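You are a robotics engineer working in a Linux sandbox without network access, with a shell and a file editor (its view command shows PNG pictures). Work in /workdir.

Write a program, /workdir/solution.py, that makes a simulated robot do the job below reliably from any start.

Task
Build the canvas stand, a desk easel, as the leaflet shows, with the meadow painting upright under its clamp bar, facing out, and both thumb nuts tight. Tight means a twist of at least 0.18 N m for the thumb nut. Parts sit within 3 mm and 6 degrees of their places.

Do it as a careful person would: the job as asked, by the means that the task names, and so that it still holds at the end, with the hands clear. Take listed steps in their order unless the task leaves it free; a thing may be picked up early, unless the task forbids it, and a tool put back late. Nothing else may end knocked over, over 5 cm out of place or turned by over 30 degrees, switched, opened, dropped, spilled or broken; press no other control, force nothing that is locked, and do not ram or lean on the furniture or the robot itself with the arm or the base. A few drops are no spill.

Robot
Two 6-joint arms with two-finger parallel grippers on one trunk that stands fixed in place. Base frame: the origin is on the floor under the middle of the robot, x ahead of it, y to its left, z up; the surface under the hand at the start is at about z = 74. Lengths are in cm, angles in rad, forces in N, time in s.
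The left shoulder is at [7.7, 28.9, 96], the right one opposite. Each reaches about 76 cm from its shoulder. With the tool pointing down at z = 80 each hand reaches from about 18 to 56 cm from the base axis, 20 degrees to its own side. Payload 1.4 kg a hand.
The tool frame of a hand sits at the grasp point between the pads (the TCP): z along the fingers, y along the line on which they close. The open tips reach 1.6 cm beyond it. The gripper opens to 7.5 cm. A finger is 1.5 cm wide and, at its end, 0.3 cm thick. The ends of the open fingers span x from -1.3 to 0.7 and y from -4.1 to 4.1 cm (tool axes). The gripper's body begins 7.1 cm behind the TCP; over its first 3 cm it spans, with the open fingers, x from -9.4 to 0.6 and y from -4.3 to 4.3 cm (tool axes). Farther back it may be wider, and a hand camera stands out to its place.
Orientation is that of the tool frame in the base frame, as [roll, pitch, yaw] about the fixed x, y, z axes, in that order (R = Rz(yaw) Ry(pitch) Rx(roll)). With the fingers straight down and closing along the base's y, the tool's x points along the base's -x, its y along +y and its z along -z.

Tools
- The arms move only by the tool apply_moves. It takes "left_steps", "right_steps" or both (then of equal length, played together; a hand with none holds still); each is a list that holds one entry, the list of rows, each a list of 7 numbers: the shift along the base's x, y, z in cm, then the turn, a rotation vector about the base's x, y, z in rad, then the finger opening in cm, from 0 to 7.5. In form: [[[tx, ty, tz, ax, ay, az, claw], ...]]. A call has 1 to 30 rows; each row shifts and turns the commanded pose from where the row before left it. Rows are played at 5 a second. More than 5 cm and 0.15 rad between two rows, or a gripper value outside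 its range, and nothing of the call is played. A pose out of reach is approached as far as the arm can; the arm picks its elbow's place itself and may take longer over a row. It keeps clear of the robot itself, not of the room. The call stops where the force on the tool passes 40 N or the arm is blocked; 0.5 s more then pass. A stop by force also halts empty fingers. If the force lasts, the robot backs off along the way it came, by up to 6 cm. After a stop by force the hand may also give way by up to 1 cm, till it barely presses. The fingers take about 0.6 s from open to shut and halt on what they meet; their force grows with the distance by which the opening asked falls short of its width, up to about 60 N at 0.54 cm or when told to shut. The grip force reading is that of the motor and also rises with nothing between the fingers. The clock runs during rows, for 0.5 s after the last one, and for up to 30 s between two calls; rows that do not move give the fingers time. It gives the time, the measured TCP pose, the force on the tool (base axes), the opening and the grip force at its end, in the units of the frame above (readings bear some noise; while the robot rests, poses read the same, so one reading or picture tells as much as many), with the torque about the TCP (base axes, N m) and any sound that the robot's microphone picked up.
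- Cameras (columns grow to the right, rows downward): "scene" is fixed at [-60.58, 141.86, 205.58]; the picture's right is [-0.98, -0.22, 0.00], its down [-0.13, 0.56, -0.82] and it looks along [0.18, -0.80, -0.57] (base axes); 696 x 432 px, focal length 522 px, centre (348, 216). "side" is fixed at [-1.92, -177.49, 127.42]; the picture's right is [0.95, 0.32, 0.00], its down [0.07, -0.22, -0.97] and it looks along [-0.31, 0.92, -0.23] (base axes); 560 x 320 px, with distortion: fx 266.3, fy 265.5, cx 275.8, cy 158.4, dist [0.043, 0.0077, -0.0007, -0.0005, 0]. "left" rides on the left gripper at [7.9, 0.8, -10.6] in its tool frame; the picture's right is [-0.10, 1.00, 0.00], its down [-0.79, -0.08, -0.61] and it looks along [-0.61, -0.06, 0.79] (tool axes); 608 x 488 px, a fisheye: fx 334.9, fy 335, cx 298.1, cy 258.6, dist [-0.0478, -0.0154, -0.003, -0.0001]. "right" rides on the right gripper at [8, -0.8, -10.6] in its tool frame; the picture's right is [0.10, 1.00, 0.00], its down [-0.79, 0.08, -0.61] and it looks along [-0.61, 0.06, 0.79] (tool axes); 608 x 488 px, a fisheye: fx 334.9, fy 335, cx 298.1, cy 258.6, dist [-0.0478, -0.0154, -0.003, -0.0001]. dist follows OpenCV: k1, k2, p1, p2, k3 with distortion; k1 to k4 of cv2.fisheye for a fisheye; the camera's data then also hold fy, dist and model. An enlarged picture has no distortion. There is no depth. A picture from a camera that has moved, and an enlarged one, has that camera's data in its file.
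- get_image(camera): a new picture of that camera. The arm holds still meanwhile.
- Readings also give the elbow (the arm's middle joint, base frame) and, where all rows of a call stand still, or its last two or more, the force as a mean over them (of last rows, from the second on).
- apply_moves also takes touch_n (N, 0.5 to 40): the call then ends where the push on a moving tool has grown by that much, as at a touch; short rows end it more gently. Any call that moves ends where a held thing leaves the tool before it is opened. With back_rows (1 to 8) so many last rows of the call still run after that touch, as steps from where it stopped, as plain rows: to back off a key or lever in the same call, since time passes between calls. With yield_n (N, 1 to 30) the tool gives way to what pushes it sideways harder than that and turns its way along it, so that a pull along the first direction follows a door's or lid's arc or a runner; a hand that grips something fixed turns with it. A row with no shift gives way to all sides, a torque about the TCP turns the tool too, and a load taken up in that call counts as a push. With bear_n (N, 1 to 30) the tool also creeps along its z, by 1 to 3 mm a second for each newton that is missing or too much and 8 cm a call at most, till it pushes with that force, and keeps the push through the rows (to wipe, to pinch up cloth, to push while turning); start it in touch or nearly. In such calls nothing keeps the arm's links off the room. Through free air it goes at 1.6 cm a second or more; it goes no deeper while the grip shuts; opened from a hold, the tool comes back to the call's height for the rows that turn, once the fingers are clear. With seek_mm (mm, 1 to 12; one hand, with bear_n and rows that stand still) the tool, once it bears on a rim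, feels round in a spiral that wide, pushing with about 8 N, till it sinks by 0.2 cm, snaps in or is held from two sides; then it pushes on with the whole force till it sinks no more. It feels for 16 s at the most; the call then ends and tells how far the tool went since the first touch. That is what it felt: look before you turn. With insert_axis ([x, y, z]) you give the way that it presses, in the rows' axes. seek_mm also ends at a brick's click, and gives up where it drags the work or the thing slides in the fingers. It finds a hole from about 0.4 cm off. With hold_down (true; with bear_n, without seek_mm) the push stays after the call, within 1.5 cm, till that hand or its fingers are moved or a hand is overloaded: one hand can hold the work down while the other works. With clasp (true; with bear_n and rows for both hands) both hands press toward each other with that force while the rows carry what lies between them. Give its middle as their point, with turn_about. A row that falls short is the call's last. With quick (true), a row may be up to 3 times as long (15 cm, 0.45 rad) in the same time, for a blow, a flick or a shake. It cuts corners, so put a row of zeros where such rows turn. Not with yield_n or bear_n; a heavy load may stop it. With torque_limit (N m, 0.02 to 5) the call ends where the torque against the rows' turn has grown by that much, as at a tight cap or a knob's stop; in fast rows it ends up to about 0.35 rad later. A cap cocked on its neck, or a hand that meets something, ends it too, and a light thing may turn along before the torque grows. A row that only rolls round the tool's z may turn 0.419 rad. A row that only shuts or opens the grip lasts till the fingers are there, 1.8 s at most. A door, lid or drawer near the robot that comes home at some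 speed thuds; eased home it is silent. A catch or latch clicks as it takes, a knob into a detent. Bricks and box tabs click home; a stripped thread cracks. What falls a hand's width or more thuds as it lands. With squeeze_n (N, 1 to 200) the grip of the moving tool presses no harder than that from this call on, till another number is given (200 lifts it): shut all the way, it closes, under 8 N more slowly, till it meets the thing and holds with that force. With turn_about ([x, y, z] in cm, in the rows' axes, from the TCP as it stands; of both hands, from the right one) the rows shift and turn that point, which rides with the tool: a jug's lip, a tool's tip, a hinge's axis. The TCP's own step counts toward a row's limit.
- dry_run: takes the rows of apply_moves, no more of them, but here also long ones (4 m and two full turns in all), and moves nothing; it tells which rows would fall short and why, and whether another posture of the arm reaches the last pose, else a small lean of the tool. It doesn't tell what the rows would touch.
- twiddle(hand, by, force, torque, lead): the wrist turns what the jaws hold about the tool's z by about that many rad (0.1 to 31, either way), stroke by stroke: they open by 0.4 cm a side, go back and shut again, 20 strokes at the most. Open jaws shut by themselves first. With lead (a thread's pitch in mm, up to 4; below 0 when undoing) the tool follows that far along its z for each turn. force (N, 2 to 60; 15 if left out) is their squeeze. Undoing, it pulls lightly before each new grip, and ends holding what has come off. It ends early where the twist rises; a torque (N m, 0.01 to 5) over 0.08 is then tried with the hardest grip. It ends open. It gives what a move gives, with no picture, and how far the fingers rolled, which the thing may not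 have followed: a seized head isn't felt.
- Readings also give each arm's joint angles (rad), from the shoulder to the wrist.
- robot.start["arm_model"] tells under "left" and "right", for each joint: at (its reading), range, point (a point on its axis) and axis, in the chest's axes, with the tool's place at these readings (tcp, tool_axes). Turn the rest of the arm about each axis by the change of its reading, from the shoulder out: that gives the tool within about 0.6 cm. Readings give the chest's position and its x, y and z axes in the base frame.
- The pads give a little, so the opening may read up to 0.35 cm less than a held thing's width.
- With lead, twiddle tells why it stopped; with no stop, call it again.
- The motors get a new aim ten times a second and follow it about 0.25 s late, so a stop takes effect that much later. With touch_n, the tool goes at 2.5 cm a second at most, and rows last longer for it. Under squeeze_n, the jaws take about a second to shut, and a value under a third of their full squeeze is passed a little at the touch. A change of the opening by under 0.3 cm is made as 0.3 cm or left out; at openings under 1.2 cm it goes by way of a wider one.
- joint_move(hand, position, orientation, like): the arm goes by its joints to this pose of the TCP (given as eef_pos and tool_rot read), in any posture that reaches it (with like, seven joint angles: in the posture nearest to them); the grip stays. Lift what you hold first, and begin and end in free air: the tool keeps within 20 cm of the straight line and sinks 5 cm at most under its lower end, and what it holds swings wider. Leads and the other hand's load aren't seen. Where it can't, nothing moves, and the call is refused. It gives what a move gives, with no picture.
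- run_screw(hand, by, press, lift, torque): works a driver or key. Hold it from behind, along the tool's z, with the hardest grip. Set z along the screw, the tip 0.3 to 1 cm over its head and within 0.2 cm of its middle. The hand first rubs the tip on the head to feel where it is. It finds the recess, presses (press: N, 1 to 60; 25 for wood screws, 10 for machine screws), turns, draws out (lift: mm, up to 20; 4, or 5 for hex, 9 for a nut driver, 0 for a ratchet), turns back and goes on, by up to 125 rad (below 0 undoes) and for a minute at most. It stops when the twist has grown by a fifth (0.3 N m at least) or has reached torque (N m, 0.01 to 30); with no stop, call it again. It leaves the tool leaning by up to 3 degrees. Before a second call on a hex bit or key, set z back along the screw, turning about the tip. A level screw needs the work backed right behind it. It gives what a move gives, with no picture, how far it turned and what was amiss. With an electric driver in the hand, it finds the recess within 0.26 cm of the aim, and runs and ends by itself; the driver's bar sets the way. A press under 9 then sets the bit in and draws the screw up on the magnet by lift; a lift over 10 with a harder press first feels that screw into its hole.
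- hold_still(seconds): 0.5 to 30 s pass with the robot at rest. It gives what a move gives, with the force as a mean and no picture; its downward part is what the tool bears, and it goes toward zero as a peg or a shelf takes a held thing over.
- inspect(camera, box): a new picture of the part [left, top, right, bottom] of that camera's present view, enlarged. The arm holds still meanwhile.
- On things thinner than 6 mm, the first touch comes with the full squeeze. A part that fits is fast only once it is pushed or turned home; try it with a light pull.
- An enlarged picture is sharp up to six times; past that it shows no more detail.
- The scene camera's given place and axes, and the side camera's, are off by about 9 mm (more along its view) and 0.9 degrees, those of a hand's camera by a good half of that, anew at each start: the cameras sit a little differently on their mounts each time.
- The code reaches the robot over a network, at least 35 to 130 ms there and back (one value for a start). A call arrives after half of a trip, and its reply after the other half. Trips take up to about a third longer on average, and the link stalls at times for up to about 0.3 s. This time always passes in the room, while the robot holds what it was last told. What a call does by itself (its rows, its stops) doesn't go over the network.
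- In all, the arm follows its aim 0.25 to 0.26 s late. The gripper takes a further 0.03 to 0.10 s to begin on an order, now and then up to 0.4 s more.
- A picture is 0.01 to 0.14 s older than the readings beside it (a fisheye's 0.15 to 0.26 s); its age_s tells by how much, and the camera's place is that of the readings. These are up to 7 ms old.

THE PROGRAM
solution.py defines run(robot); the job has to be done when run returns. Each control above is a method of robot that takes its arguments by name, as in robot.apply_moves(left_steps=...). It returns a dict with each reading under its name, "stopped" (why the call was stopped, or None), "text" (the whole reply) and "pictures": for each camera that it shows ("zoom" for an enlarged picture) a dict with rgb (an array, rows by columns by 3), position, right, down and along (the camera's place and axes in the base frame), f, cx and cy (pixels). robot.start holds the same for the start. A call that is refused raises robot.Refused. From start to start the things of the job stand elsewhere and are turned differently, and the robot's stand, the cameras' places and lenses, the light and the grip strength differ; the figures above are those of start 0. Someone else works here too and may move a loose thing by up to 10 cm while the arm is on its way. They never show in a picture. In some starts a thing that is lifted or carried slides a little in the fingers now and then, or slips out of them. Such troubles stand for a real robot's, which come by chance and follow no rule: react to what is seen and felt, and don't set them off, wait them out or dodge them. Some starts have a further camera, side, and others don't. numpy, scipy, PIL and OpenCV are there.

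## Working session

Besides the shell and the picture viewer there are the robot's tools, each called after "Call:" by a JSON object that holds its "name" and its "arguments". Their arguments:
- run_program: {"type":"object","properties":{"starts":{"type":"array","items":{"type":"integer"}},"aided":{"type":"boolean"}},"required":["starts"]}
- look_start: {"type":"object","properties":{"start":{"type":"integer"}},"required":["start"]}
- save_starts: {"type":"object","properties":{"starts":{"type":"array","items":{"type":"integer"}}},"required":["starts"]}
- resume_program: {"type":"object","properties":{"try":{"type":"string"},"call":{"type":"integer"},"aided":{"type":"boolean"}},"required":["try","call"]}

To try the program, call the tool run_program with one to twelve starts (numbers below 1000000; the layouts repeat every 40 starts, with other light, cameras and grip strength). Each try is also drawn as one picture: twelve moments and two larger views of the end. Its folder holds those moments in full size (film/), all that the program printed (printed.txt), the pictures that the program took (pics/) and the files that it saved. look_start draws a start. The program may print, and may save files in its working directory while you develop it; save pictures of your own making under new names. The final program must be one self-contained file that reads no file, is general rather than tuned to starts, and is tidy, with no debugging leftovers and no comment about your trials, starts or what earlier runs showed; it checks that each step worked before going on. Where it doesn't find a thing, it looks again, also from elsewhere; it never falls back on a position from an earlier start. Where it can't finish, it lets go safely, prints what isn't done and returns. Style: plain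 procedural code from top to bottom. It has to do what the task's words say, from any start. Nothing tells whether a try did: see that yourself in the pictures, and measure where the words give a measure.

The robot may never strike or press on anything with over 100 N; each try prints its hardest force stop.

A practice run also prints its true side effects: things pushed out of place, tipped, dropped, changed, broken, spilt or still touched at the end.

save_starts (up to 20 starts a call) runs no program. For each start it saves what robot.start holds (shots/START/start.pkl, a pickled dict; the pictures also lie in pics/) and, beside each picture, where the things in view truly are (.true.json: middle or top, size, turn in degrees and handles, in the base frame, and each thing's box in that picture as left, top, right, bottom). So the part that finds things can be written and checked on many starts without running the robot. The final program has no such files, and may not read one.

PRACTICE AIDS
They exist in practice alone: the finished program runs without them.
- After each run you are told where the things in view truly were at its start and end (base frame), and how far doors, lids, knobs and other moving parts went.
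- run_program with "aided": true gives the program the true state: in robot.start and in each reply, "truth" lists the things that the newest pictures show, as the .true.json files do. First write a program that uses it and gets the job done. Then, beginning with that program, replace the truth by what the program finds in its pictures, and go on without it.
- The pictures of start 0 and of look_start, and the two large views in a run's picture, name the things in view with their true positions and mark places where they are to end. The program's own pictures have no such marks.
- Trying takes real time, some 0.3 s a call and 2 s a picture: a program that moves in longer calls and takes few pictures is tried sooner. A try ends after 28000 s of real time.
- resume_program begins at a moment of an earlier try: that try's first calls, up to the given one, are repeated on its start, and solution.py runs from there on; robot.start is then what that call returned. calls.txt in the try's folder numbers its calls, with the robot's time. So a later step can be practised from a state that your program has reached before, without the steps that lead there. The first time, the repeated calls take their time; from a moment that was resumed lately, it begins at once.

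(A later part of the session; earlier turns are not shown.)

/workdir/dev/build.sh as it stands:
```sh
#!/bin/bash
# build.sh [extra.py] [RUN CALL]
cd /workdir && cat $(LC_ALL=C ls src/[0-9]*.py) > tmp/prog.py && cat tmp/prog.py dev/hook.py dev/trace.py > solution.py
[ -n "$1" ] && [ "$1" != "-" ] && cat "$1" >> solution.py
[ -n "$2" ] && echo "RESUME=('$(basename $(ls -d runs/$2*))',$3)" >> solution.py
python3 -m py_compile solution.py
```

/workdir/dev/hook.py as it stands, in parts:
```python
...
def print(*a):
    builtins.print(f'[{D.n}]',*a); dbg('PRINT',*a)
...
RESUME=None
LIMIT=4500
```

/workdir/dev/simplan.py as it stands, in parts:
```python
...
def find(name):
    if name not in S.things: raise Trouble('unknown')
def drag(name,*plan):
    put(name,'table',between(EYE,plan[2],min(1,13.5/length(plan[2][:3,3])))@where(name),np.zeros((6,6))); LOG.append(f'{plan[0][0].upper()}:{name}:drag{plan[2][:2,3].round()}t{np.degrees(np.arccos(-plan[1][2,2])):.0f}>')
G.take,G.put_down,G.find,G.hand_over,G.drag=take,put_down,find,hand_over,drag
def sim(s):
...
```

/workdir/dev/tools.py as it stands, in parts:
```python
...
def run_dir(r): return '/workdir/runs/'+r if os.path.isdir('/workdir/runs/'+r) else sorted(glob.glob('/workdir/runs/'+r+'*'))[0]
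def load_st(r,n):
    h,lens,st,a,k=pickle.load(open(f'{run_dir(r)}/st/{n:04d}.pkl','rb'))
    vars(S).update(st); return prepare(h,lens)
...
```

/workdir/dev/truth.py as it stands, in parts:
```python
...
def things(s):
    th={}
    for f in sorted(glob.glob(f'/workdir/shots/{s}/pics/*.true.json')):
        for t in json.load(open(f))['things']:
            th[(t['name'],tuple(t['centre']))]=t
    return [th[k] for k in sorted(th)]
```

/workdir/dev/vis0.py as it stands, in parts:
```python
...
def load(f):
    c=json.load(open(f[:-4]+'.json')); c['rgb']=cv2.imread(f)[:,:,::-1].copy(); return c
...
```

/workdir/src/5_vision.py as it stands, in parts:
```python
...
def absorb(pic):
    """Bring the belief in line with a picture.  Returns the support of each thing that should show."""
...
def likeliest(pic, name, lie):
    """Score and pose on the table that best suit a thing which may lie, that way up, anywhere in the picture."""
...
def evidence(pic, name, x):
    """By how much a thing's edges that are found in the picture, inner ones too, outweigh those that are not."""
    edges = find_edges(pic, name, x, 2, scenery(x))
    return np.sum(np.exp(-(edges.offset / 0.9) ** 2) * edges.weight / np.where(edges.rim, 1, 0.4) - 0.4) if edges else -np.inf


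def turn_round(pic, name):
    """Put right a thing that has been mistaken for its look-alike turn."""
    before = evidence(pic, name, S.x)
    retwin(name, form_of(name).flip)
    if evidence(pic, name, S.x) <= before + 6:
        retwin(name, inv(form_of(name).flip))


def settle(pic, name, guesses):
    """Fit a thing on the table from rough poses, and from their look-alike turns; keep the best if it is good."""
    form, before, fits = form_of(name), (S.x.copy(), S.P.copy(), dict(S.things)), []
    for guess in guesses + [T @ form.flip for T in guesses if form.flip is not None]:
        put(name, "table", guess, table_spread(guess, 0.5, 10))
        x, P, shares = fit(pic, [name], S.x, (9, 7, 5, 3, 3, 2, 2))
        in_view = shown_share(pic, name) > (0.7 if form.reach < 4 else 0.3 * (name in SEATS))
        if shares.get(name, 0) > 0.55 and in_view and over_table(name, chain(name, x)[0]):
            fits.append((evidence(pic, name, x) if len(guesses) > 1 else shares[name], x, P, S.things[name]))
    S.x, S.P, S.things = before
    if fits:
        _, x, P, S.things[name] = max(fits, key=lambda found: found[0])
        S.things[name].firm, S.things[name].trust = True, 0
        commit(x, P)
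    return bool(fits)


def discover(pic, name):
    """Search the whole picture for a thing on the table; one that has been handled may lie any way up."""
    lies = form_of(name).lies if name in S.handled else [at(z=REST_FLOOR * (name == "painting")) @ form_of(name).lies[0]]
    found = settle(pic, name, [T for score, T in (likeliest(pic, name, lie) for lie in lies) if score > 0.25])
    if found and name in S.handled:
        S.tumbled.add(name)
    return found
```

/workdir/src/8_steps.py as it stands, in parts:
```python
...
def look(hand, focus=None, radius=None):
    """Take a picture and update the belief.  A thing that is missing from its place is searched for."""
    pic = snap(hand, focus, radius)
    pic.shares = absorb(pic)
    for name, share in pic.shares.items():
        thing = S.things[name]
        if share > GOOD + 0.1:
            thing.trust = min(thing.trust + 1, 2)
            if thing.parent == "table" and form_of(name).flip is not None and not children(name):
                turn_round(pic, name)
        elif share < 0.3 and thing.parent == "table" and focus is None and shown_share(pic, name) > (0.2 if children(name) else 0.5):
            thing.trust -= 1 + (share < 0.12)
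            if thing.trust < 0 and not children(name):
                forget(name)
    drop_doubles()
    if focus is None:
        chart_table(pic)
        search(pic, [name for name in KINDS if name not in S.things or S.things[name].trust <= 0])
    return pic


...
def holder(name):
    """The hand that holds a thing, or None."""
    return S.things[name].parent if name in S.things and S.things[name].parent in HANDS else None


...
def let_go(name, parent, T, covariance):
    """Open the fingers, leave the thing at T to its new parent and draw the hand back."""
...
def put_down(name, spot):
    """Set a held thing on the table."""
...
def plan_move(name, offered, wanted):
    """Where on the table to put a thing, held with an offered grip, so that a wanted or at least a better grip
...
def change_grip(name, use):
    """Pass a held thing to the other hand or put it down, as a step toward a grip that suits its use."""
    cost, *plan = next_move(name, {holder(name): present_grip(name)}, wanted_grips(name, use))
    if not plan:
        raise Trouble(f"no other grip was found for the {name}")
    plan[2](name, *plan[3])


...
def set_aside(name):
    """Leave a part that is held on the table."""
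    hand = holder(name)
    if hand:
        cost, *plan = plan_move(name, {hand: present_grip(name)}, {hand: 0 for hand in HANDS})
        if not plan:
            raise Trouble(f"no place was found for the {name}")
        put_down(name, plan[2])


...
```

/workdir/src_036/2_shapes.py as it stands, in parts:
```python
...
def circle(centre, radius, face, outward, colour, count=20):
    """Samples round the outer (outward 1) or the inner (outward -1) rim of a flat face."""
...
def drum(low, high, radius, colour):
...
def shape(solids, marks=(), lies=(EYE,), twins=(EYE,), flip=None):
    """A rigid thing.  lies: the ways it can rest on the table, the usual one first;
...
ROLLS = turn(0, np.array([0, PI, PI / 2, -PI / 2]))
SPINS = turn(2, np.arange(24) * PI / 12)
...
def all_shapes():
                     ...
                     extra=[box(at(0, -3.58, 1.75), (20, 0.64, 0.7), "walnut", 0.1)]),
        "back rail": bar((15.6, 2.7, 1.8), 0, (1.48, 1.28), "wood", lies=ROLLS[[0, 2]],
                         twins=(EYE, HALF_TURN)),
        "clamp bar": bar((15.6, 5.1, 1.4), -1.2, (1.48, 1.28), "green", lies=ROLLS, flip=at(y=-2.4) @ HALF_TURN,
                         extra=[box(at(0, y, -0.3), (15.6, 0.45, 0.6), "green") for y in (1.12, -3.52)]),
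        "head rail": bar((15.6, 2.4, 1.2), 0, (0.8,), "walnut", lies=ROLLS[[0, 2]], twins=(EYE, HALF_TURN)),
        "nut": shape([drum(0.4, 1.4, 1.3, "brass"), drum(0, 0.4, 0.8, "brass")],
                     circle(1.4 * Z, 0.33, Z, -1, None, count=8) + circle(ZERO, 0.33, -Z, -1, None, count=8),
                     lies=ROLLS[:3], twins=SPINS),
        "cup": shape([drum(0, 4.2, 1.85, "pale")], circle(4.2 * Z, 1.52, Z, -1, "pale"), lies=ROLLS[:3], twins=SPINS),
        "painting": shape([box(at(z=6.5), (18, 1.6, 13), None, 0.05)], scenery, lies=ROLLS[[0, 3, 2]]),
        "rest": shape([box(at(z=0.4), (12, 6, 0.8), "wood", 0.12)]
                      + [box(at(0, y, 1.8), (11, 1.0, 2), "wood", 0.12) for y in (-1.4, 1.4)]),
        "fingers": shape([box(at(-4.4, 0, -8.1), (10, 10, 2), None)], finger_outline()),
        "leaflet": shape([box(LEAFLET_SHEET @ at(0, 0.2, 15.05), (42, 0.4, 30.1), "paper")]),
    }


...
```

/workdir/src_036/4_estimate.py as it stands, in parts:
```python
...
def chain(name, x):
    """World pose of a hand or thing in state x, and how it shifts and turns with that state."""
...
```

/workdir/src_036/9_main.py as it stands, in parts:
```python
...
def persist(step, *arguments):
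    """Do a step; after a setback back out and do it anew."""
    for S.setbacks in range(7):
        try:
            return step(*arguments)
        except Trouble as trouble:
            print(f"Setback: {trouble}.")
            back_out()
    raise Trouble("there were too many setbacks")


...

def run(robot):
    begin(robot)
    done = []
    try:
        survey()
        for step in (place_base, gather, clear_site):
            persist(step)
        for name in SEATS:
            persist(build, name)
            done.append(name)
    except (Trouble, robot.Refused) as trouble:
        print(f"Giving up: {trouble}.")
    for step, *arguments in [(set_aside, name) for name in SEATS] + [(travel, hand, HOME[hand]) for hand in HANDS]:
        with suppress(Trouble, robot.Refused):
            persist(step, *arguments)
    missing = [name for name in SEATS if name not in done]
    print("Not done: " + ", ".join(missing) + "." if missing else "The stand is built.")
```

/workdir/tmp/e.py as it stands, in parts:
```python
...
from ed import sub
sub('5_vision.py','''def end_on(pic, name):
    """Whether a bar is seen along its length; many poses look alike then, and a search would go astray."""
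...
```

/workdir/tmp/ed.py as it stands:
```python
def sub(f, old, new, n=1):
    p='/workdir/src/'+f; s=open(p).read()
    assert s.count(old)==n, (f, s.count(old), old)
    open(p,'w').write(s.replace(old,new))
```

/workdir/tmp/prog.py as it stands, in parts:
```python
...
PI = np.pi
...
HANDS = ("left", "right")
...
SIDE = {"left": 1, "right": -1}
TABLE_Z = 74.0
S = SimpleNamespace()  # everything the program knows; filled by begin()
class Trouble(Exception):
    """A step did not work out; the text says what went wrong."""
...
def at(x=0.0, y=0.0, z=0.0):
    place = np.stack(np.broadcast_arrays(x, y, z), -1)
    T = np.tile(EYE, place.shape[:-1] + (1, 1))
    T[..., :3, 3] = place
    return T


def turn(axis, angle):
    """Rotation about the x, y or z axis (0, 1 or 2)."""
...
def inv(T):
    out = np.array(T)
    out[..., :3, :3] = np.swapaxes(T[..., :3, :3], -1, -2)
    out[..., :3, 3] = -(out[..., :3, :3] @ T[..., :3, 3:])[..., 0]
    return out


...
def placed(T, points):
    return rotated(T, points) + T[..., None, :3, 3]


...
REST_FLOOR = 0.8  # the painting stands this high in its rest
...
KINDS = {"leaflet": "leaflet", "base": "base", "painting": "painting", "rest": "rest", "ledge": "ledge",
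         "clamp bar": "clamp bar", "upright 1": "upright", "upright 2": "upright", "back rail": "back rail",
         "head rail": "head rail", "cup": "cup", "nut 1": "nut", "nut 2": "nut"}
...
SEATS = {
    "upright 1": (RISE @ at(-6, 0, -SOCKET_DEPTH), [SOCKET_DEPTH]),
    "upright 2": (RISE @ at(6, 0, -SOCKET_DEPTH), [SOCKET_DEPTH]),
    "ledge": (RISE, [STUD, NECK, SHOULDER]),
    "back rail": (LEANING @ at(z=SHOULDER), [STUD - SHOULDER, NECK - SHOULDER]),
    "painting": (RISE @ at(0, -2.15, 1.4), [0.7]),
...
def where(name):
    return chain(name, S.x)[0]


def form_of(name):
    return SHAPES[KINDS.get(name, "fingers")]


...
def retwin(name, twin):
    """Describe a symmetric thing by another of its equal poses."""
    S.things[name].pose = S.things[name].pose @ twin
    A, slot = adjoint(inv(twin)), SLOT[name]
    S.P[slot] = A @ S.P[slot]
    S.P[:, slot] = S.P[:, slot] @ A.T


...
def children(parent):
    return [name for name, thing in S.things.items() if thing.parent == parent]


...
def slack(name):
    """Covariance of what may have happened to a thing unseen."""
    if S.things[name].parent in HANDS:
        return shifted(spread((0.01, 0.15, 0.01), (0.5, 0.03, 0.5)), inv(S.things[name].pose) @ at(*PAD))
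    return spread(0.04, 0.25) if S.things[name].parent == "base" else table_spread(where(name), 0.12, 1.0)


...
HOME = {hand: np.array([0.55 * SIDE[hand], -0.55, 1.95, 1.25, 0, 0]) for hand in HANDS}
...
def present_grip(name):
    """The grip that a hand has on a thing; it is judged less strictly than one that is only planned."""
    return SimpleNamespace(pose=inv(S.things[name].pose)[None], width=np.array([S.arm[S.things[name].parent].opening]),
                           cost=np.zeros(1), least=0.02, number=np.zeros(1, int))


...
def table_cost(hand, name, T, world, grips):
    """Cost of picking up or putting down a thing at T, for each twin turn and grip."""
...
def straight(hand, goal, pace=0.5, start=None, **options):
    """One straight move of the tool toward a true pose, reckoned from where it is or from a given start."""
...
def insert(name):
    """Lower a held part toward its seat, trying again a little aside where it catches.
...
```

```bash
cd /workdir; cat src/3_arms.py src/6_planning.py
```

```text
# ------------------------------------------------------------------------------------ the arms

JOINT_AXES = (2, 1, 1, 1, 2, 0)
LINKS = (EYE, at(2, 0, 0), at(0, 0, 26.4) @ turn(1, -PI / 2), at(24.5, 0, 6), at(7.4, 0, 0), EYE)
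FLANGE = at(16.63, 0, -4.4) @ turn(1, PI / 2)
UPPER_ARM, FOREARM, ELBOW_BEND = 26.4, np.hypot(24.5, 6), np.arctan2(6, 24.5)
JOINT_LOW = np.array([-2.0, -1.536, 0.035, -1.536, -1.536, -2.059])
JOINT_HIGH = np.array([2.0, 2.059, 3.054, 1.536, 1.536, 2.059])


def arm_frames(root, joints):
    """The frames of the six joints and of the tool."""
    frames, T = [], root
    for k, axis in enumerate(JOINT_AXES):
        T = T @ LINKS[k] @ turn(axis, joints[..., k])
        frames.append(T)
    return frames + [T @ FLANGE]


def arm_joints(root, T):
    """Joint angles for tool poses, and how far the wrist stays short of a stretched arm."""
    T = inv(root) @ T @ inv(FLANGE)
    wrist = T[..., :3, 3]
    yaw = np.arctan2(wrist[..., 1], wrist[..., 0])
    A = turn(2, -yaw) @ T
    pitch = np.arctan2(-A[..., 2, 0], A[..., 0, 0])
    out = A[..., 0, 3] - 2 - 7.4 * np.cos(pitch)
    up = wrist[..., 2] + 7.4 * np.sin(pitch)
    span = np.hypot(out, up)
    bend = np.arccos(np.clip((span ** 2 - UPPER_ARM ** 2 - FOREARM ** 2) / (2 * UPPER_ARM * FOREARM), -1, 1))
    shoulder = np.arctan2(out, up) - np.arctan2(FOREARM * np.sin(bend), UPPER_ARM + FOREARM * np.cos(bend))
    elbow = bend + ELBOW_BEND
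    joints = [yaw, shoulder, elbow, pitch - shoulder - elbow + PI / 2,
              np.arcsin(np.clip(A[..., 1, 0], -1, 1)), np.arctan2(-A[..., 1, 2], A[..., 1, 1])]
    return np.stack(joints, -1), UPPER_ARM + FOREARM - span


def read_joints(reply, hand):
    q, s = reply[hand + "_joint angles"], -SIDE[hand]
    return np.array([s * q[0], q[1], q[3], q[4], s * (PI / 2 - q[5]), s * q[6]])


def hand_balls():
    """Balls (centre, radius, finger side) that fill the gripper, in the tool's axes."""
    balls = []
    for z, radius in ((1.42, 0.17), (0.6, 0.24), (-0.3, 0.33), (-1.3, 0.45), (-2.5, 0.63), (-3.7, 0.85), (-5.0, 1.1), (-6.6, 1.25)):
        back = max(-1.1 + 1.13 * (z - 1.42), -9.9)
        for x, side in zip(*grid(np.linspace(back + radius, 0.6 - radius, 3 + (z < 0) + (z < -3)), (-1, 1))):
            balls.append((x, side * radius, z, radius, side))
        balls += [(back + 0.5, side * (2 * radius - 0.4), z, 0.4, side) for side in (-1, 1) if radius > 0.6]
    balls += [(x, y, -8.2, 1.3, 0) for x, y in zip(*grid(np.linspace(-8.2, -0.6, 4), np.linspace(-4, 4, 4)))]
    balls += [(-0.3, y, -7.1, 0.8, 0) for y in np.linspace(-3, 3, 6)] + [(-4.4, 0, z, 3.2, 0) for z in (-11.5, -15)]
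    balls += [(x, 0, -12, 0.7, 0) for x in (0, 1.5, 3, 4.5, 6)] + [(8.4, 0, -11.3, 1.9, 0)]
    return np.array(balls)


HAND_BALLS = hand_balls()
PAD = np.array([-0.35, 0, 0.9])  # the middle of the pads' tips
ARM_BALLS = ((1, 0, 0, 4.5), (1, 0, 7, 3.8), (1, 0, 14, 4.0), (1, 0, 18, 4.0), (1, 0, 22, 4.2), (2, 0, 0, 5.0),
             (2, 4, 1, 4.3), (2, 4, 6, 3.8), (2, 9, 4, 4.5), (2, 14, 5, 4.0), (2, 19, 6, 3.5), (3, 0, 0, 4.0),
             (3, 4, 4, 3.5), (4, 0, 0, 3.3), (4, 0, 4.5, 3.3), (4, 0, 8, 3.3))  # joint, x, z, radius
BALL_RADII = np.r_[HAND_BALLS[:, 3], [ball[3] for ball in ARM_BALLS]]


def gripper_points(opening):
    return HAND_BALLS[:, :3] + np.multiply.outer(np.asarray(opening) / 2, HAND_BALLS[:, 4:] * Y)


def true_frames(hand, joints):
    """The frames of an arm at true joint angles, with the errors of its root and its flange."""
    frames = arm_frames(true_root(hand), joints)
    return frames[:-1] + [frames[-1] @ nudge(S.x[ARM_SLOT[hand]][12:18])]


def ball_centres(hand, joints, opening):
    """Where the balls of a whole arm are at these true joint angles."""
    frames = true_frames(hand, joints)
    links = [placed(frames[k], np.array([[x, 0, z]], float)) for k, x, z, _ in ARM_BALLS]
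    return np.concatenate([placed(frames[-1], gripper_points(opening))] + links, -2)


# ------------------------------------------------------------------------------------ reach and room

TRUNK = shape([box(at(3, 0, 82), (28, 87, 10), None), box(at(-5, 0, 100), (10, 10, 120), None),
               box(at(6, 30, 94), (11, 11, 16), None), box(at(6, -30, 94), (11, 11, 16), None),
               box(at(65, 76, 88), (60, 16, 28), None), box(at(65, -76, 88), (60, 16, 28), None)])
BALL_SLACK = np.r_[0.3 * (HAND_BALLS[:, 4] == 0), [0.8] * len(ARM_BALLS)]
FLOOR_CREDIT = np.r_[0.15 * (HAND_BALLS[:, 2] > 0), [0] * len(ARM_BALLS)]  # fingertips may go nearer to the table
OUTER_BALLS = np.r_[np.arange(len(HAND_BALLS)), np.arange(3, len(ARM_BALLS)) + len(HAND_BALLS)]
HORIZON = 4.0
HOME = {hand: np.array([0.55 * SIDE[hand], -0.55, 1.95, 1.25, 0, 0]) for hand in HANDS}


def reach(hand, T):
    """True joint angles for tool poses, and the room (about in rad) that is left to the arm's limits."""
    offsets, _, flange = S.x[ARM_SLOT[hand]].reshape(6, 6)[:3]
    joints, stretch = arm_joints(true_root(hand), T @ inv(nudge(flange)))
    read = joints - offsets
    return joints, np.minimum(np.minimum(read - JOINT_LOW, JOINT_HIGH - read).min(-1), stretch / 5)


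def layout(*without):
    """Shapes and world poses of the things that lie or stand about."""
    return [(form_of(name), where(name) if name in S.things else thing.pose) for name, thing in {**S.last_seen, **S.things}.items()
            if name not in without and thing.parent not in (*HANDS, *without) and (name in S.things or thing.parent == "table")]


def stand_before(name, site):
    """Shapes and world poses of the stand at a site, as it is when this part's turn comes."""
    earlier = list(SEATS)[:list(SEATS).index(name)] if name in SEATS else []
    return [(form_of("base"), site)] + [(form_of(part), site @ SEATS[part][0]) for part in earlier]


def gap_to(form, T, points, radii=0.0):
    """How far balls stay from a thing, up to the horizon."""
    radii, gaps = np.broadcast_to(radii, points.shape[:-1]), np.full(points.shape[:-1], HORIZON)
    near = length(points - placed(T, form.middle[None])) < form.reach + HORIZON + radii
    gaps[near] = np.minimum(depth_to(T @ form.poses, form.half, form.corner, points[near]).min(0) - radii[near], HORIZON)
    return gaps.min(-1)


def arm_gap(hand, joints, opening, world):
    """How far an arm stays from the table, the trunk and the things."""
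    centres, radii = ball_centres(hand, joints, opening)[..., OUTER_BALLS, :], (BALL_RADII + BALL_SLACK)[OUTER_BALLS]
    as_read = arm_frames(S.arm[hand].root, joints - S.x[ARM_SLOT[hand]][:6])[-1]  # the robot's own guard goes by this
    gaps = [(centres[..., 2] - TABLE_Z - radii + FLOOR_CREDIT[OUTER_BALLS]).min(-1), gap_to(TRUNK, EYE, centres, radii),
            gap_to(TRUNK, EYE, placed(as_read, gripper_points(opening)), HAND_BALLS[:, 3] + 0.5)]
    return np.minimum.reduce(gaps + [gap_to(form, T, centres, radii) for form, T in world])


def thing_gap(name, poses, world):
    """How far a thing in each of these poses stays from the trunk and the other things."""
    form = form_of(name)
    skin = placed(poses, form.skin[::2])
    gaps = gap_to(TRUNK, EYE, skin)
    for other, T in world:
        near = length(placed(poses, form.middle[None]) - placed(T, other.middle[None]))[..., 0] \
            < form.reach + other.reach + HORIZON
        if near.any():
            theirs = placed(inv(poses[near]) @ T, other.skin[::3])
            gaps[near] = np.minimum.reduce([gaps[near], gap_to(other, T, skin[near]), gap_to(form, EYE, theirs)])
    return gaps


def bulk(hand, joints, load=True):
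    """An arm and what it holds as balls: centres and radii."""
    centres = [ball_centres(hand, joints, S.arm[hand].opening)]
    for name in children(hand) if load else ():
        centres.append(placed(true_frames(hand, joints)[-1] @ S.things[name].pose, form_of(name).skin[::6]))
    centres = np.concatenate(centres, -2)
    return centres, np.r_[BALL_RADII, np.zeros(centres.shape[-2] - len(BALL_RADII))]


def balls_gap(mine, my_radii, theirs, their_radii):
    squares = dot(mine, mine)[..., None] + dot(theirs, theirs)[..., None, :] - 2 * mine @ np.swapaxes(theirs, -1, -2)
    return ((np.sqrt(np.maximum(squares, 0)) - their_radii).min(-1) - my_radii).min(-1)


def mutual_gap(hand, joints, others, load=True):
    """How far an arm stays from the other arm in any of the given postures."""
    mine = bulk(hand, joints)
    return np.minimum.reduce([balls_gap(*mine, *bulk(OTHER[hand], other, load)) for other in np.atleast_2d(others)])


def travel_gap(hand, joints, world):
    """The least gap of an arm with its load in these postures."""
    gaps = np.minimum(arm_gap(hand, joints, S.arm[hand].opening, world),
                      mutual_gap(hand, joints, true_joints(OTHER[hand])) - 2)
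    for name in children(hand):
        poses = true_frames(hand, joints)[-1] @ S.things[name].pose
        skin = placed(poses, form_of(name).skin[::3])
        links = ball_centres(hand, joints, 0)[..., len(HAND_BALLS):len(HAND_BALLS) + 11, :]
        gaps = np.minimum.reduce([gaps, thing_gap(name, poses, world), skin[..., 2].min(-1) - TABLE_Z,
                                  length(skin[..., None, :] - links[..., None, :, :]).min((-1, -2)) - 4.5])
    return gaps


def waypoints(hand, start, goal, world, margin):
    """Postures to go by: ways out of a cramped start and goal, and a scatter between them with the arm raised."""
    low, high, count = JOINT_LOW + 0.15, JOINT_HIGH - 0.15, 500
    groups = []
    for end in (start, goal):
        near = np.clip(end + S.random.uniform(0.05, 0.25, (200, 1)) * S.random.normal(size=(200, 6)), low, high)
        groups.append(near[np.argsort(3 * np.abs(near - end).max(1) - travel_gap(hand, near, world))[:10]])
    vias = start + S.random.uniform(0, 1, (count, 1)) * (goal - start) + S.random.uniform(0, 1, (count, 1)) * (
        S.random.normal(size=(count, 6)) * 0.6 - (0, 0.7, 0, 0, 0, 0))
    vias = np.clip(vias, low + (0, 0.45, 0.55, 0, 0, 0), high)
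    return np.vstack([start, goal, *groups, vias[travel_gap(hand, vias, world) > margin + 0.5][:70]])


def route(hand, goal, margin=2.5):
    """Joint waypoints from where the arm is to the goal, clear of everything; None if none is found."""
    world, start = layout(), true_joints(hand)
    ends = travel_gap(hand, np.array([start, goal]), world)

    def free(a, b):
        way = np.linspace(a, b, int(np.abs(b - a).max() / 0.025) + 2)
        need = np.minimum.reduce([margin + 0 * way[:, 0], ends[0] - 0.3 + 6 * np.abs(way - start).max(1),
                                  ends[1] - 0.3 + 6 * np.abs(way - goal).max(1)])
        return all((travel_gap(hand, way[part], world) >= need[part]).all()
                   for part in (slice(2, None, 5), slice(None)) if len(way[part]))

    if mutual_gap(hand, goal, true_joints(OTHER[hand]), load=False) < 1.5:
        return None
    if free(start, goal):
        return np.array([goal])
    nodes, checked = waypoints(hand, start, goal, world, margin), set()
    effort = length((nodes[:, None] - nodes) * (1.5, 1.5, 1.2, 0.7, 0.7, 0.5)) + 0.2
    for _ in range(200):
        before, path = dijkstra(effort, indices=1, return_predecessors=True)[1], [0]
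        while path[-1] != 1 and before[0] >= 0:
            path.append(before[path[-1]])
        for a, b in zip(path, path[1:]):
            if (a, b) not in checked and not free(nodes[a], nodes[b]):
                effort[[a, b]] *= 1.04
                effort[:, [a, b]] *= 1.04
                effort[a, b] = effort[b, a] = np.inf
                break
            checked.add((a, b))
        else:
            return nodes[path[1:]] if len(path) > 1 else None
    return None
```

```bash
cd /workdir; cat > tmp/e1.py <<'EOF'
import sys; sys.path.insert(0,'tmp')
from ed import sub
sub('2_shapes.py','''                     lies=ROLLS[:3], twins=SPINS),
        "cup": shape([drum(0, 4.2, 1.85, "pale")], circle(4.2 * Z, 1.52, Z, -1, "pale"), lies=ROLLS[:3], twins=SPINS),''',
'''                     lies=ROLLS[:3], twins=SPINS, flip=at(z=1.8) @ turn(0, PI)),
        "cup": shape([drum(0, 4.2, 1.85, "pale")], circle(4.2 * Z, 1.52, Z, -1, "pale"),
                     lies=ROLLS[:3], twins=SPINS, flip=at(z=4.2) @ turn(0, PI)),''')
sub('5_vision.py','''def turn_round(pic, name):''','''def may_be_flipped(name, T):
    """Whether a thing that lies at T has a look-alike turn; a round one has it only when it lies on its side."""
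    return form_of(name).flip is not None and not (form_of(name).round and abs(T[2, 2]) > 0.5)


def turn_round(pic, name):''')
sub('5_vision.py','''for T in guesses if form.flip is not None]:''','''for T in guesses if may_be_flipped(name, T)]:''')
sub('8_steps.py','''if thing.parent == "table" and form_of(name).flip is not None and not children(name):''','''if thing.parent == "table" and may_be_flipped(name, where(name)) and not children(name):''')
EOF
python3 tmp/e1.py; bash dev/build.sh; cat > tmp/n2.py <<'EOF'
import sys; sys.path.insert(0,'/workdir/dev')
from tools import *
r,name=sys.argv[1],sys.argv[2]
for n in map(int,sys.argv[3:]):
    pic=load_st(r,n); S.random=np.random.default_rng(1)
    S.floor=pickle.load(open(run_dir(r)+'/ck_'+str(max(int(f.split('ck_')[1][:-4]) for f in glob.glob(run_dir(r)+'/ck_*')))+'.pkl','rb'))
    S.grey_votes=S.floor['grey_votes']; S.floor=S.floor['floor']
    b=where(name)[:3,2].copy(); sh=absorb(pic); e0=evidence(pic,name,S.x)
    if may_be_flipped(name,where(name)):
        retwin(name,form_of(name).flip); e1=evidence(pic,name,S.x); retwin(name,inv(form_of(name).flip))
    else: e1=np.nan
    ok=discover(pic,name)
    print(n,'belief',b.round(2),'share %.2f ev %.1f flipped %.1f'%(sh.get(name,0),e0,e1),'discover',ok,where(name)[:3,2].round(2),'ev %.1f'%evidence(pic,name,S.x))
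EOF
python3 tmp/n2.py 037_start98 'nut 2' 1037 1040 1043 1046 1067 1070 1073 1076 1079 1083 1124 1127 1131 1135 1177 1180 1183 1186 1189 1192 1195 1198 1221 1224
```

```text
Traceback (most recent call last):
  File "/workdir/tmp/n2.py", line 8, in <module>
    b=where(name)[:3,2].copy(); sh=absorb(pic); e0=evidence(pic,name,S.x)
      ~~~~~^^^^^^
  File "/workdir/tmp/prog.py", line 502, in where
    return chain(name, S.x)[0]
           ~~~~~^^^^^^^^^^^
  File "/workdir/tmp/prog.py", line 486, in chain
    thing = S.things[name]
            ~~~~~~~~^^^^^^
KeyError: 'nut 2'
```

```bash
cd /workdir; python3 tmp/n2.py 037_start98 'nut 2' 1040 1043 1046 1067 1070 1073 1076 1079 1083 1124 1127 1131 1135 1177 1180 1183 1186 1189 1192 1195 1198 1221 1224;  python3 tmp/z1.py 037_start98 'nut 2' 3 1040 1177 1180 1183 1186 1189 1192 1195 1198
```

```text
1040 belief [0. 0. 1.] share 0.35 ev -13.2 flipped nan discover False [0. 0. 1.] ev -13.2
1043 belief [0. 0. 1.] share 0.74 ev 6.6 flipped nan discover True [-0.  0. -1.] ev 20.9
1046 belief [-0.  0. -1.] share 0.67 ev 13.2 flipped nan discover True [-0.  0. -1.] ev 16.2
1067 belief [-0.79  0.62  0.  ] share 0.72 ev 7.5 flipped -3.9 discover True [-0.79  0.62  0.  ] ev 10.8
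1070 belief [-0.79  0.62  0.  ] share 0.88 ev 16.6 flipped 5.7 discover True [-0.76  0.65 -0.  ] ev 19.5
1073 belief [ 0.77 -0.64 -0.  ] share 0.49 ev -6.8 flipped 4.7 discover False [ 0.76 -0.65  0.  ] ev -6.8
1076 belief [ 0.76 -0.65  0.  ] share 0.64 ev 9.1 flipped 16.7 discover True [-0.76  0.65  0.  ] ev 19.4
1079 belief [ 0.76 -0.65 -0.  ] share 0.51 ev 2.3 flipped -4.0 discover True [-0.76  0.65  0.  ] ev 18.7
1083 belief [ 0.76 -0.65 -0.  ] share 0.55 ev 4.4 flipped -14.4 discover True [-0.76  0.65 -0.  ] ev 21.1
1124 belief [0.97 0.24 0.  ] share 0.80 ev 24.3 flipped 10.6 discover True [ 0.97  0.23 -0.  ] ev 23.8
1127 belief [-0.97 -0.23 -0.  ] share 0.71 ev 12.7 flipped 18.8 discover True [ 0.97  0.24 -0.  ] ev 25.1
1131 belief [-0.97 -0.23  0.  ] share 0.56 ev 10.4 flipped 25.1 discover False [-0.97 -0.23 -0.  ] ev 10.4
1135 belief [-0.97 -0.23 -0.  ] share 0.89 ev 14.3 flipped 28.1 discover True [ 0.97  0.24 -0.  ] ev 27.2
1177 belief [0.42 0.91 0.  ] share 0.85 ev 19.7 flipped 7.7 discover True [0.44 0.9  0.  ] ev 21.4
1180 belief [-0.43 -0.9  -0.  ] share 0.64 ev 12.6 flipped 19.8 discover True [-0.22  0.98  0.  ] ev 6.0
1183 belief [-0.22  0.98  0.  ] share 0.39 ev -9.2 flipped -13.4 discover False [-0.22  0.98  0.  ] ev -9.2
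1186 belief [-0.22  0.98  0.  ] share 0.62 ev 2.0 flipped -8.2 discover True [ 0. -0.  1.] ev 4.8
1189 belief [ 0. -0.  1.] share 0.71 ev -0.5 flipped nan discover True [-0.22  0.98 -0.  ] ev 3.4
1192 belief [-0.23  0.97 -0.  ] share 0.39 ev -10.5 flipped -12.3 discover True [-0.44 -0.9  -0.  ] ev 10.7
1195 belief [-0.44 -0.9   0.  ] share 0.50 ev 5.1 flipped 23.6 discover True [0.43 0.9  0.  ] ev 24.4
1198 belief [0.43 0.9  0.  ] share 0.85 ev 23.1 flipped 11.8 discover False [0.43 0.9  0.  ] ev 23.1
1221 belief [-0.87 -0.5   0.  ] share 0.79 ev 23.6 flipped 2.0 discover True [-0.88 -0.48  0.  ] ev 24.3
1224 belief [-0.88 -0.48  0.  ] share 0.80 ev 22.2 flipped 6.3 discover True [-0.87 -0.49  0.  ] ev 23.7
```

View /workdir/tmp/b.png

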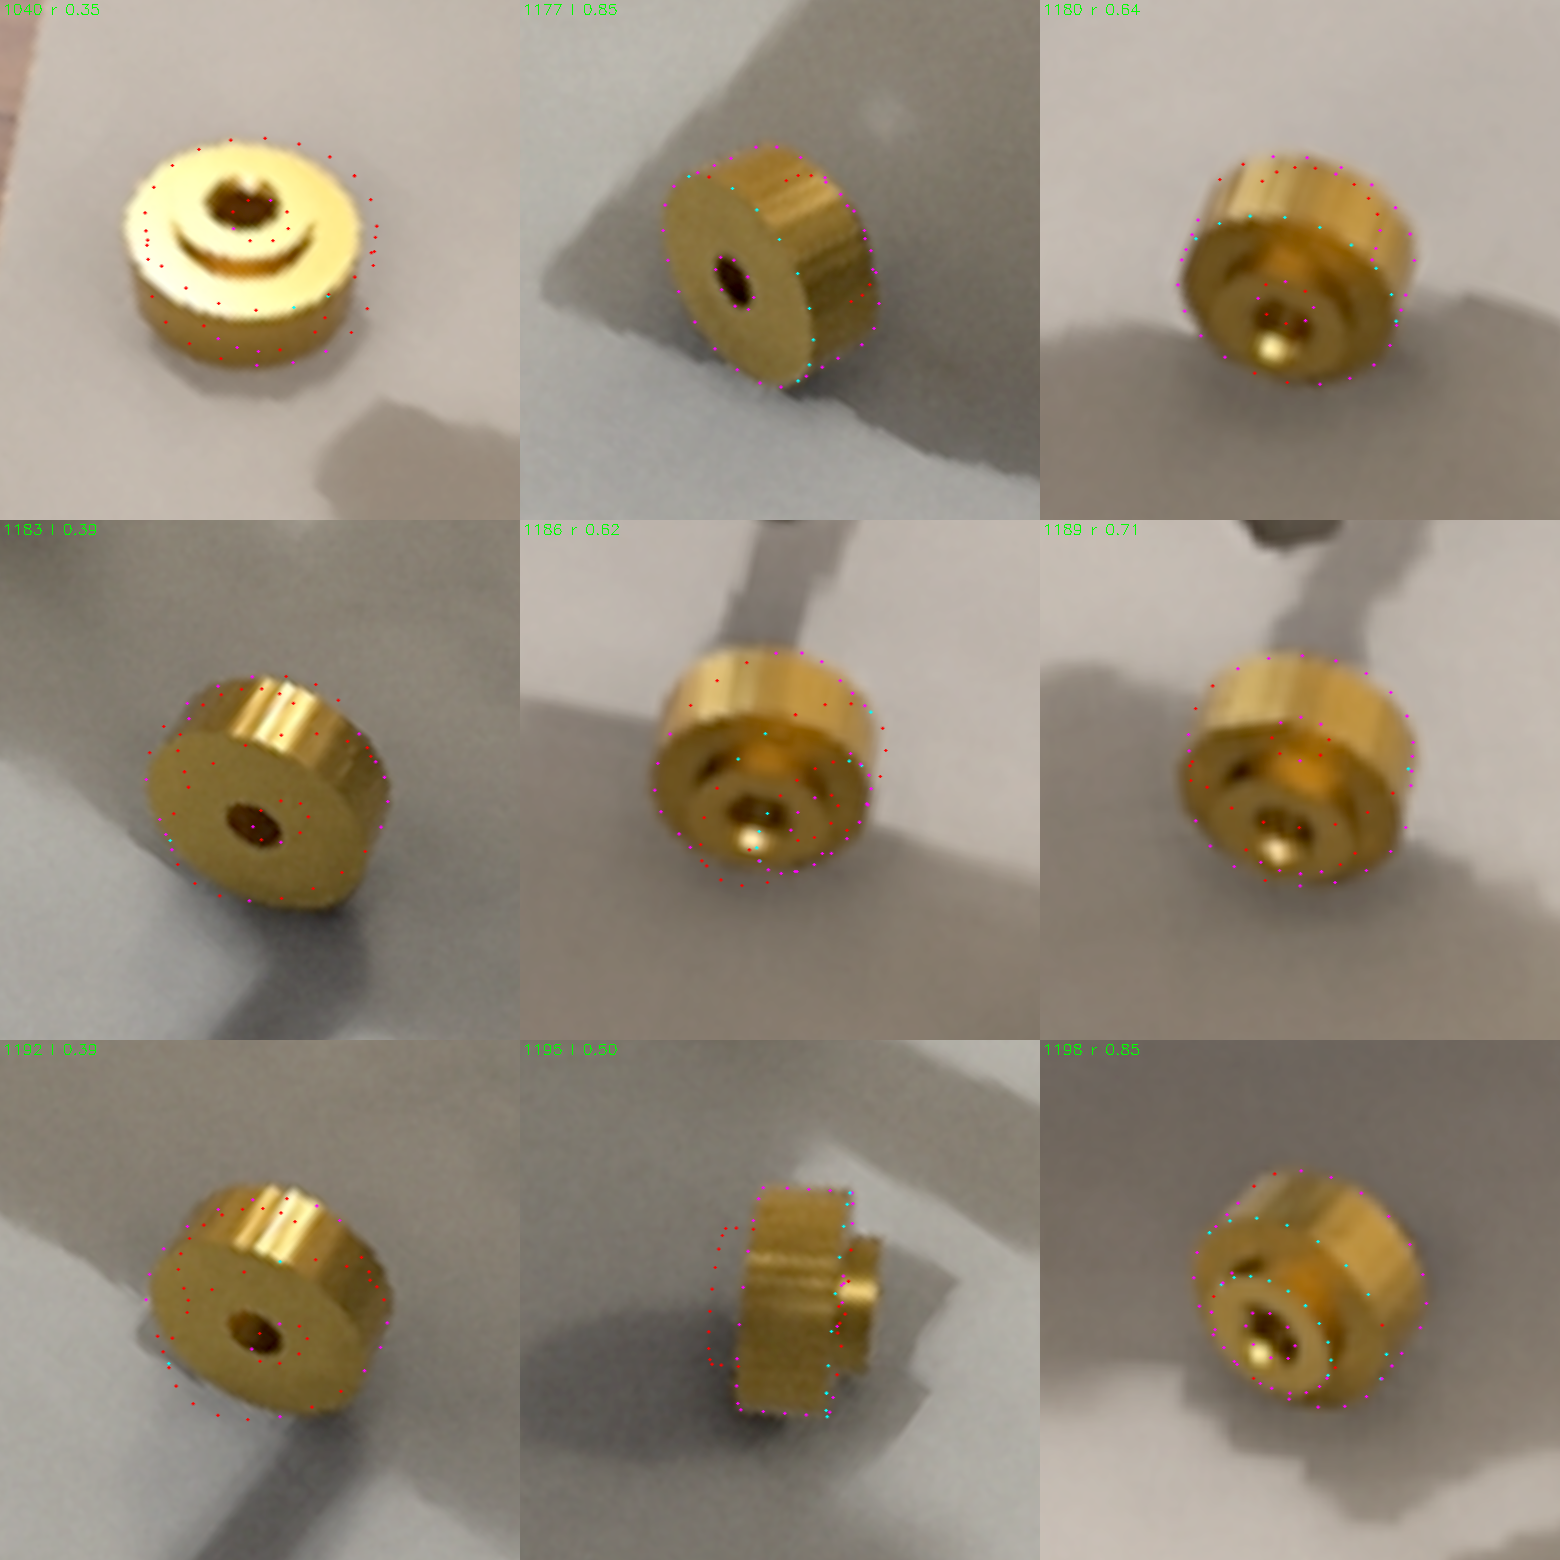

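```bash
cd /workdir; cat > tmp/e1.py <<'EOF'
import sys; sys.path.insert(0,'tmp')
from ed import sub
sub('5_vision.py','''    """Search the whole picture for a thing on the table; one that has been handled may lie any way up."""
    lies = form_of(name).lies if name in S.handled else [at(z=REST_FLOOR * (name == "painting")) @ form_of(name).lies[0]]
    found = settle(pic, name, [T for score, T in (likeliest(pic, name, lie) for lie in lies) if score > 0.25])
''','''    """Search the whole picture for a thing on the table; one that has been handled may lie any way up.
    The silhouette of a round thing on its side says little about its heading, so several are tried."""
    form = form_of(name)
    lies = form.lies if name in S.handled else [at(z=REST_FLOOR * (name == "painting")) @ form.lies[0]]
    guesses = [T for score, T in (likeliest(pic, name, lie) for lie in lies) if score > 0.25]
    for T in [T for T in guesses if form.round and may_be_flipped(name, T)]:
        middle = at(*placed(T, form.middle[None])[0])
        guesses += list(middle @ turn(2, np.arange(1, 6) * PI / 6) @ inv(middle) @ T)
    found = settle(pic, name, guesses)
''')
EOF
python3 tmp/e1.py; bash dev/build.sh; time python3 tmp/n2.py 037_start98 'nut 2' 1040 1043 1046 1067 1070 1073 1076 1079 1083 1124 1127 1131 1135 1177 1180 1183 1186 1189 1192 1195 1198 1221 1224 1099 2>&1 | cut -c1-140
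```

```text
1040 belief [0. 0. 1.] share 0.35 ev -13.2 flipped nan discover False [0. 0. 1.] ev -13.2
1043 belief [0. 0. 1.] share 0.74 ev 6.6 flipped nan discover True [-0.  0. -1.] ev 20.9
1046 belief [-0.  0. -1.] share 0.67 ev 13.2 flipped nan discover True [-0.  0. -1.] ev 16.2
1067 belief [-0.79  0.62  0.  ] share 0.72 ev 7.5 flipped -3.9 discover True [-0.78  0.63  0.  ] ev 11.3
1070 belief [-0.79  0.62  0.  ] share 0.88 ev 16.6 flipped 5.7 discover True [-0.76  0.65 -0.  ] ev 19.5
1073 belief [ 0.77 -0.64 -0.  ] share 0.49 ev -6.8 flipped 4.7 discover True [-0.76  0.65  0.  ] ev 19.0
1076 belief [ 0.76 -0.65  0.  ] share 0.64 ev 9.1 flipped 16.7 discover True [-0.76  0.65  0.  ] ev 19.4
1079 belief [ 0.76 -0.65 -0.  ] share 0.51 ev 2.3 flipped -4.0 discover True [-0.76  0.65  0.  ] ev 18.7
1083 belief [ 0.76 -0.65 -0.  ] share 0.55 ev 4.4 flipped -14.4 discover True [-0.76  0.65 -0.  ] ev 21.1
1124 belief [0.97 0.24 0.  ] share 0.80 ev 24.3 flipped 10.6 discover True [ 0.97  0.23 -0.  ] ev 23.8
1127 belief [-0.97 -0.23 -0.  ] share 0.71 ev 12.7 flipped 18.8 discover True [ 0.97  0.24 -0.  ] ev 25.1
1131 belief [-0.97 -0.23  0.  ] share 0.56 ev 10.4 flipped 25.1 discover True [ 0.97  0.24 -0.  ] ev 28.7
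1135 belief [-0.97 -0.23 -0.  ] share 0.89 ev 14.3 flipped 28.1 discover True [ 0.97  0.24 -0.  ] ev 27.2
1177 belief [0.42 0.91 0.  ] share 0.85 ev 19.7 flipped 7.7 discover True [0.44 0.9  0.  ] ev 21.7
1180 belief [-0.43 -0.9  -0.  ] share 0.64 ev 12.6 flipped 19.8 discover True [0.43 0.9  0.  ] ev 19.9
1183 belief [-0.22  0.98  0.  ] share 0.39 ev -9.2 flipped -13.4 discover True [ 0.44  0.9  -0.  ] ev 18.8
1186 belief [-0.22  0.98  0.  ] share 0.62 ev 2.0 flipped -8.2 discover True [0.44 0.9  0.  ] ev 22.0
1189 belief [ 0. -0.  1.] share 0.71 ev -0.5 flipped nan discover True [0.45 0.9  0.  ] ev 21.3
1192 belief [-0.23  0.97 -0.  ] share 0.39 ev -10.5 flipped -12.3 discover True [0.44 0.9  0.  ] ev 17.1
1195 belief [-0.44 -0.9   0.  ] share 0.50 ev 5.1 flipped 23.6 discover True [0.43 0.9  0.  ] ev 24.4
1198 belief [0.43 0.9  0.  ] share 0.85 ev 23.1 flipped 11.8 discover True [0.43 0.9  0.  ] ev 25.1
1221 belief [-0.87 -0.5   0.  ] share 0.79 ev 23.6 flipped 2.0 discover True [-0.88 -0.48  0.  ] ev 24.3
1224 belief [-0.88 -0.48  0.  ] share 0.80 ev 22.2 flipped 6.3 discover True [-0.87 -0.49  0.  ] ev 23.8
1099 belief [-0.01  0.2   0.98] share 0.65 ev -4.2 flipped nan discover True [-0. -0. -1.] ev 26.8
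real	0m40.307s
user	1m0.225s
sys	0m0.672s
```

```bash
cd /workdir; cat > tmp/e1.py <<'EOF'
import sys; sys.path.insert(0,'tmp')
from ed import sub
sub('8_steps.py','''    """Leave a part that is held on the table."""
    hand = holder(name)
    if hand:
        cost, *plan = plan_move(name, {hand: present_grip(name)}, {hand: 0 for hand in HANDS})
        if not plan:
            raise Trouble(f"no place was found for the {name}")
        put_down(name, plan[2])
''','''    """Leave a part that is held on the table, by way of the other hand if the present grip cannot."""
    for _ in range(3):
        if not holder(name):
            return
        cost, *plan = plan_move(name, {holder(name): present_grip(name)}, {hand: 0 for hand in HANDS})
        if plan:
            return put_down(name, plan[2])
        change_grip(name, lambda hand, grips: table_cost(hand, name, at(36, 30 * SIDE[hand]) @ form_of(name).lies[0], [], grips))
    raise Trouble(f"no place was found for the {name}")
''')
sub('4_estimate.py','''    thing = S.things[name]
    T, J = chain(thing.parent, x)''','''    if name not in S.things:
        raise Trouble(f"the {name} is lost from sight")
    thing = S.things[name]
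    T, J = chain(thing.parent, x)''')
sub('9_main.py','''        except Trouble as trouble:
            print(f"Setback: {trouble}.")''','''        except (Trouble, S.robot.Refused) as trouble:
            print(f"Setback: {trouble}.")''')
sub('9_main.py','''def run(robot):''','''def put_away(name):
    """Get a thing out of the hands.  If it cannot be laid down, it is lowered until it touches and left there."""
    with suppress(Trouble):
        persist(set_aside, name)
    if holder(name):
        depth = placed(where(name), form_of(name).skin)[:, 2].min() - TABLE_Z
        with suppress(Trouble):
            straight(holder(name), at(z=-depth) @ where(holder(name)), 0.3, touch_n=10)
    if holder(name):
        let_go(name, "table", where(name), slack(name))


def run(robot):''')
sub('9_main.py','''    for step, *arguments in [(set_aside, name) for name in SEATS] + [(travel, hand, HOME[hand]) for hand in HANDS]:
        with suppress(Trouble, robot.Refused):
            persist(step, *arguments)
''','''    for name in KINDS:
        with suppress(Trouble, robot.Refused):
            put_away(name)
    for hand in HANDS:
        with suppress(Trouble, robot.Refused):
            persist(travel, hand, HOME[hand])
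''')
EOF
python3 tmp/e1.py; sed -i 's/^LIMIT=4500/LIMIT=6000/' dev/hook.py; bash dev/build.sh; for r in 71 72 73 76 77 78 79; do rm -rf runs/037_start$r/st runs/037_start$r/ov; done; rm -rf runs/032_start*/st runs/032_start*/ov; du -sh /workdir; du -sh runs/037_start71/*| sort -h | tail -3
```

```text
4.0G	/workdir
3.5M	runs/037_start71/film
3.7M	runs/037_start71/ck_0.pkl
98M	runs/037_start71/pics
```

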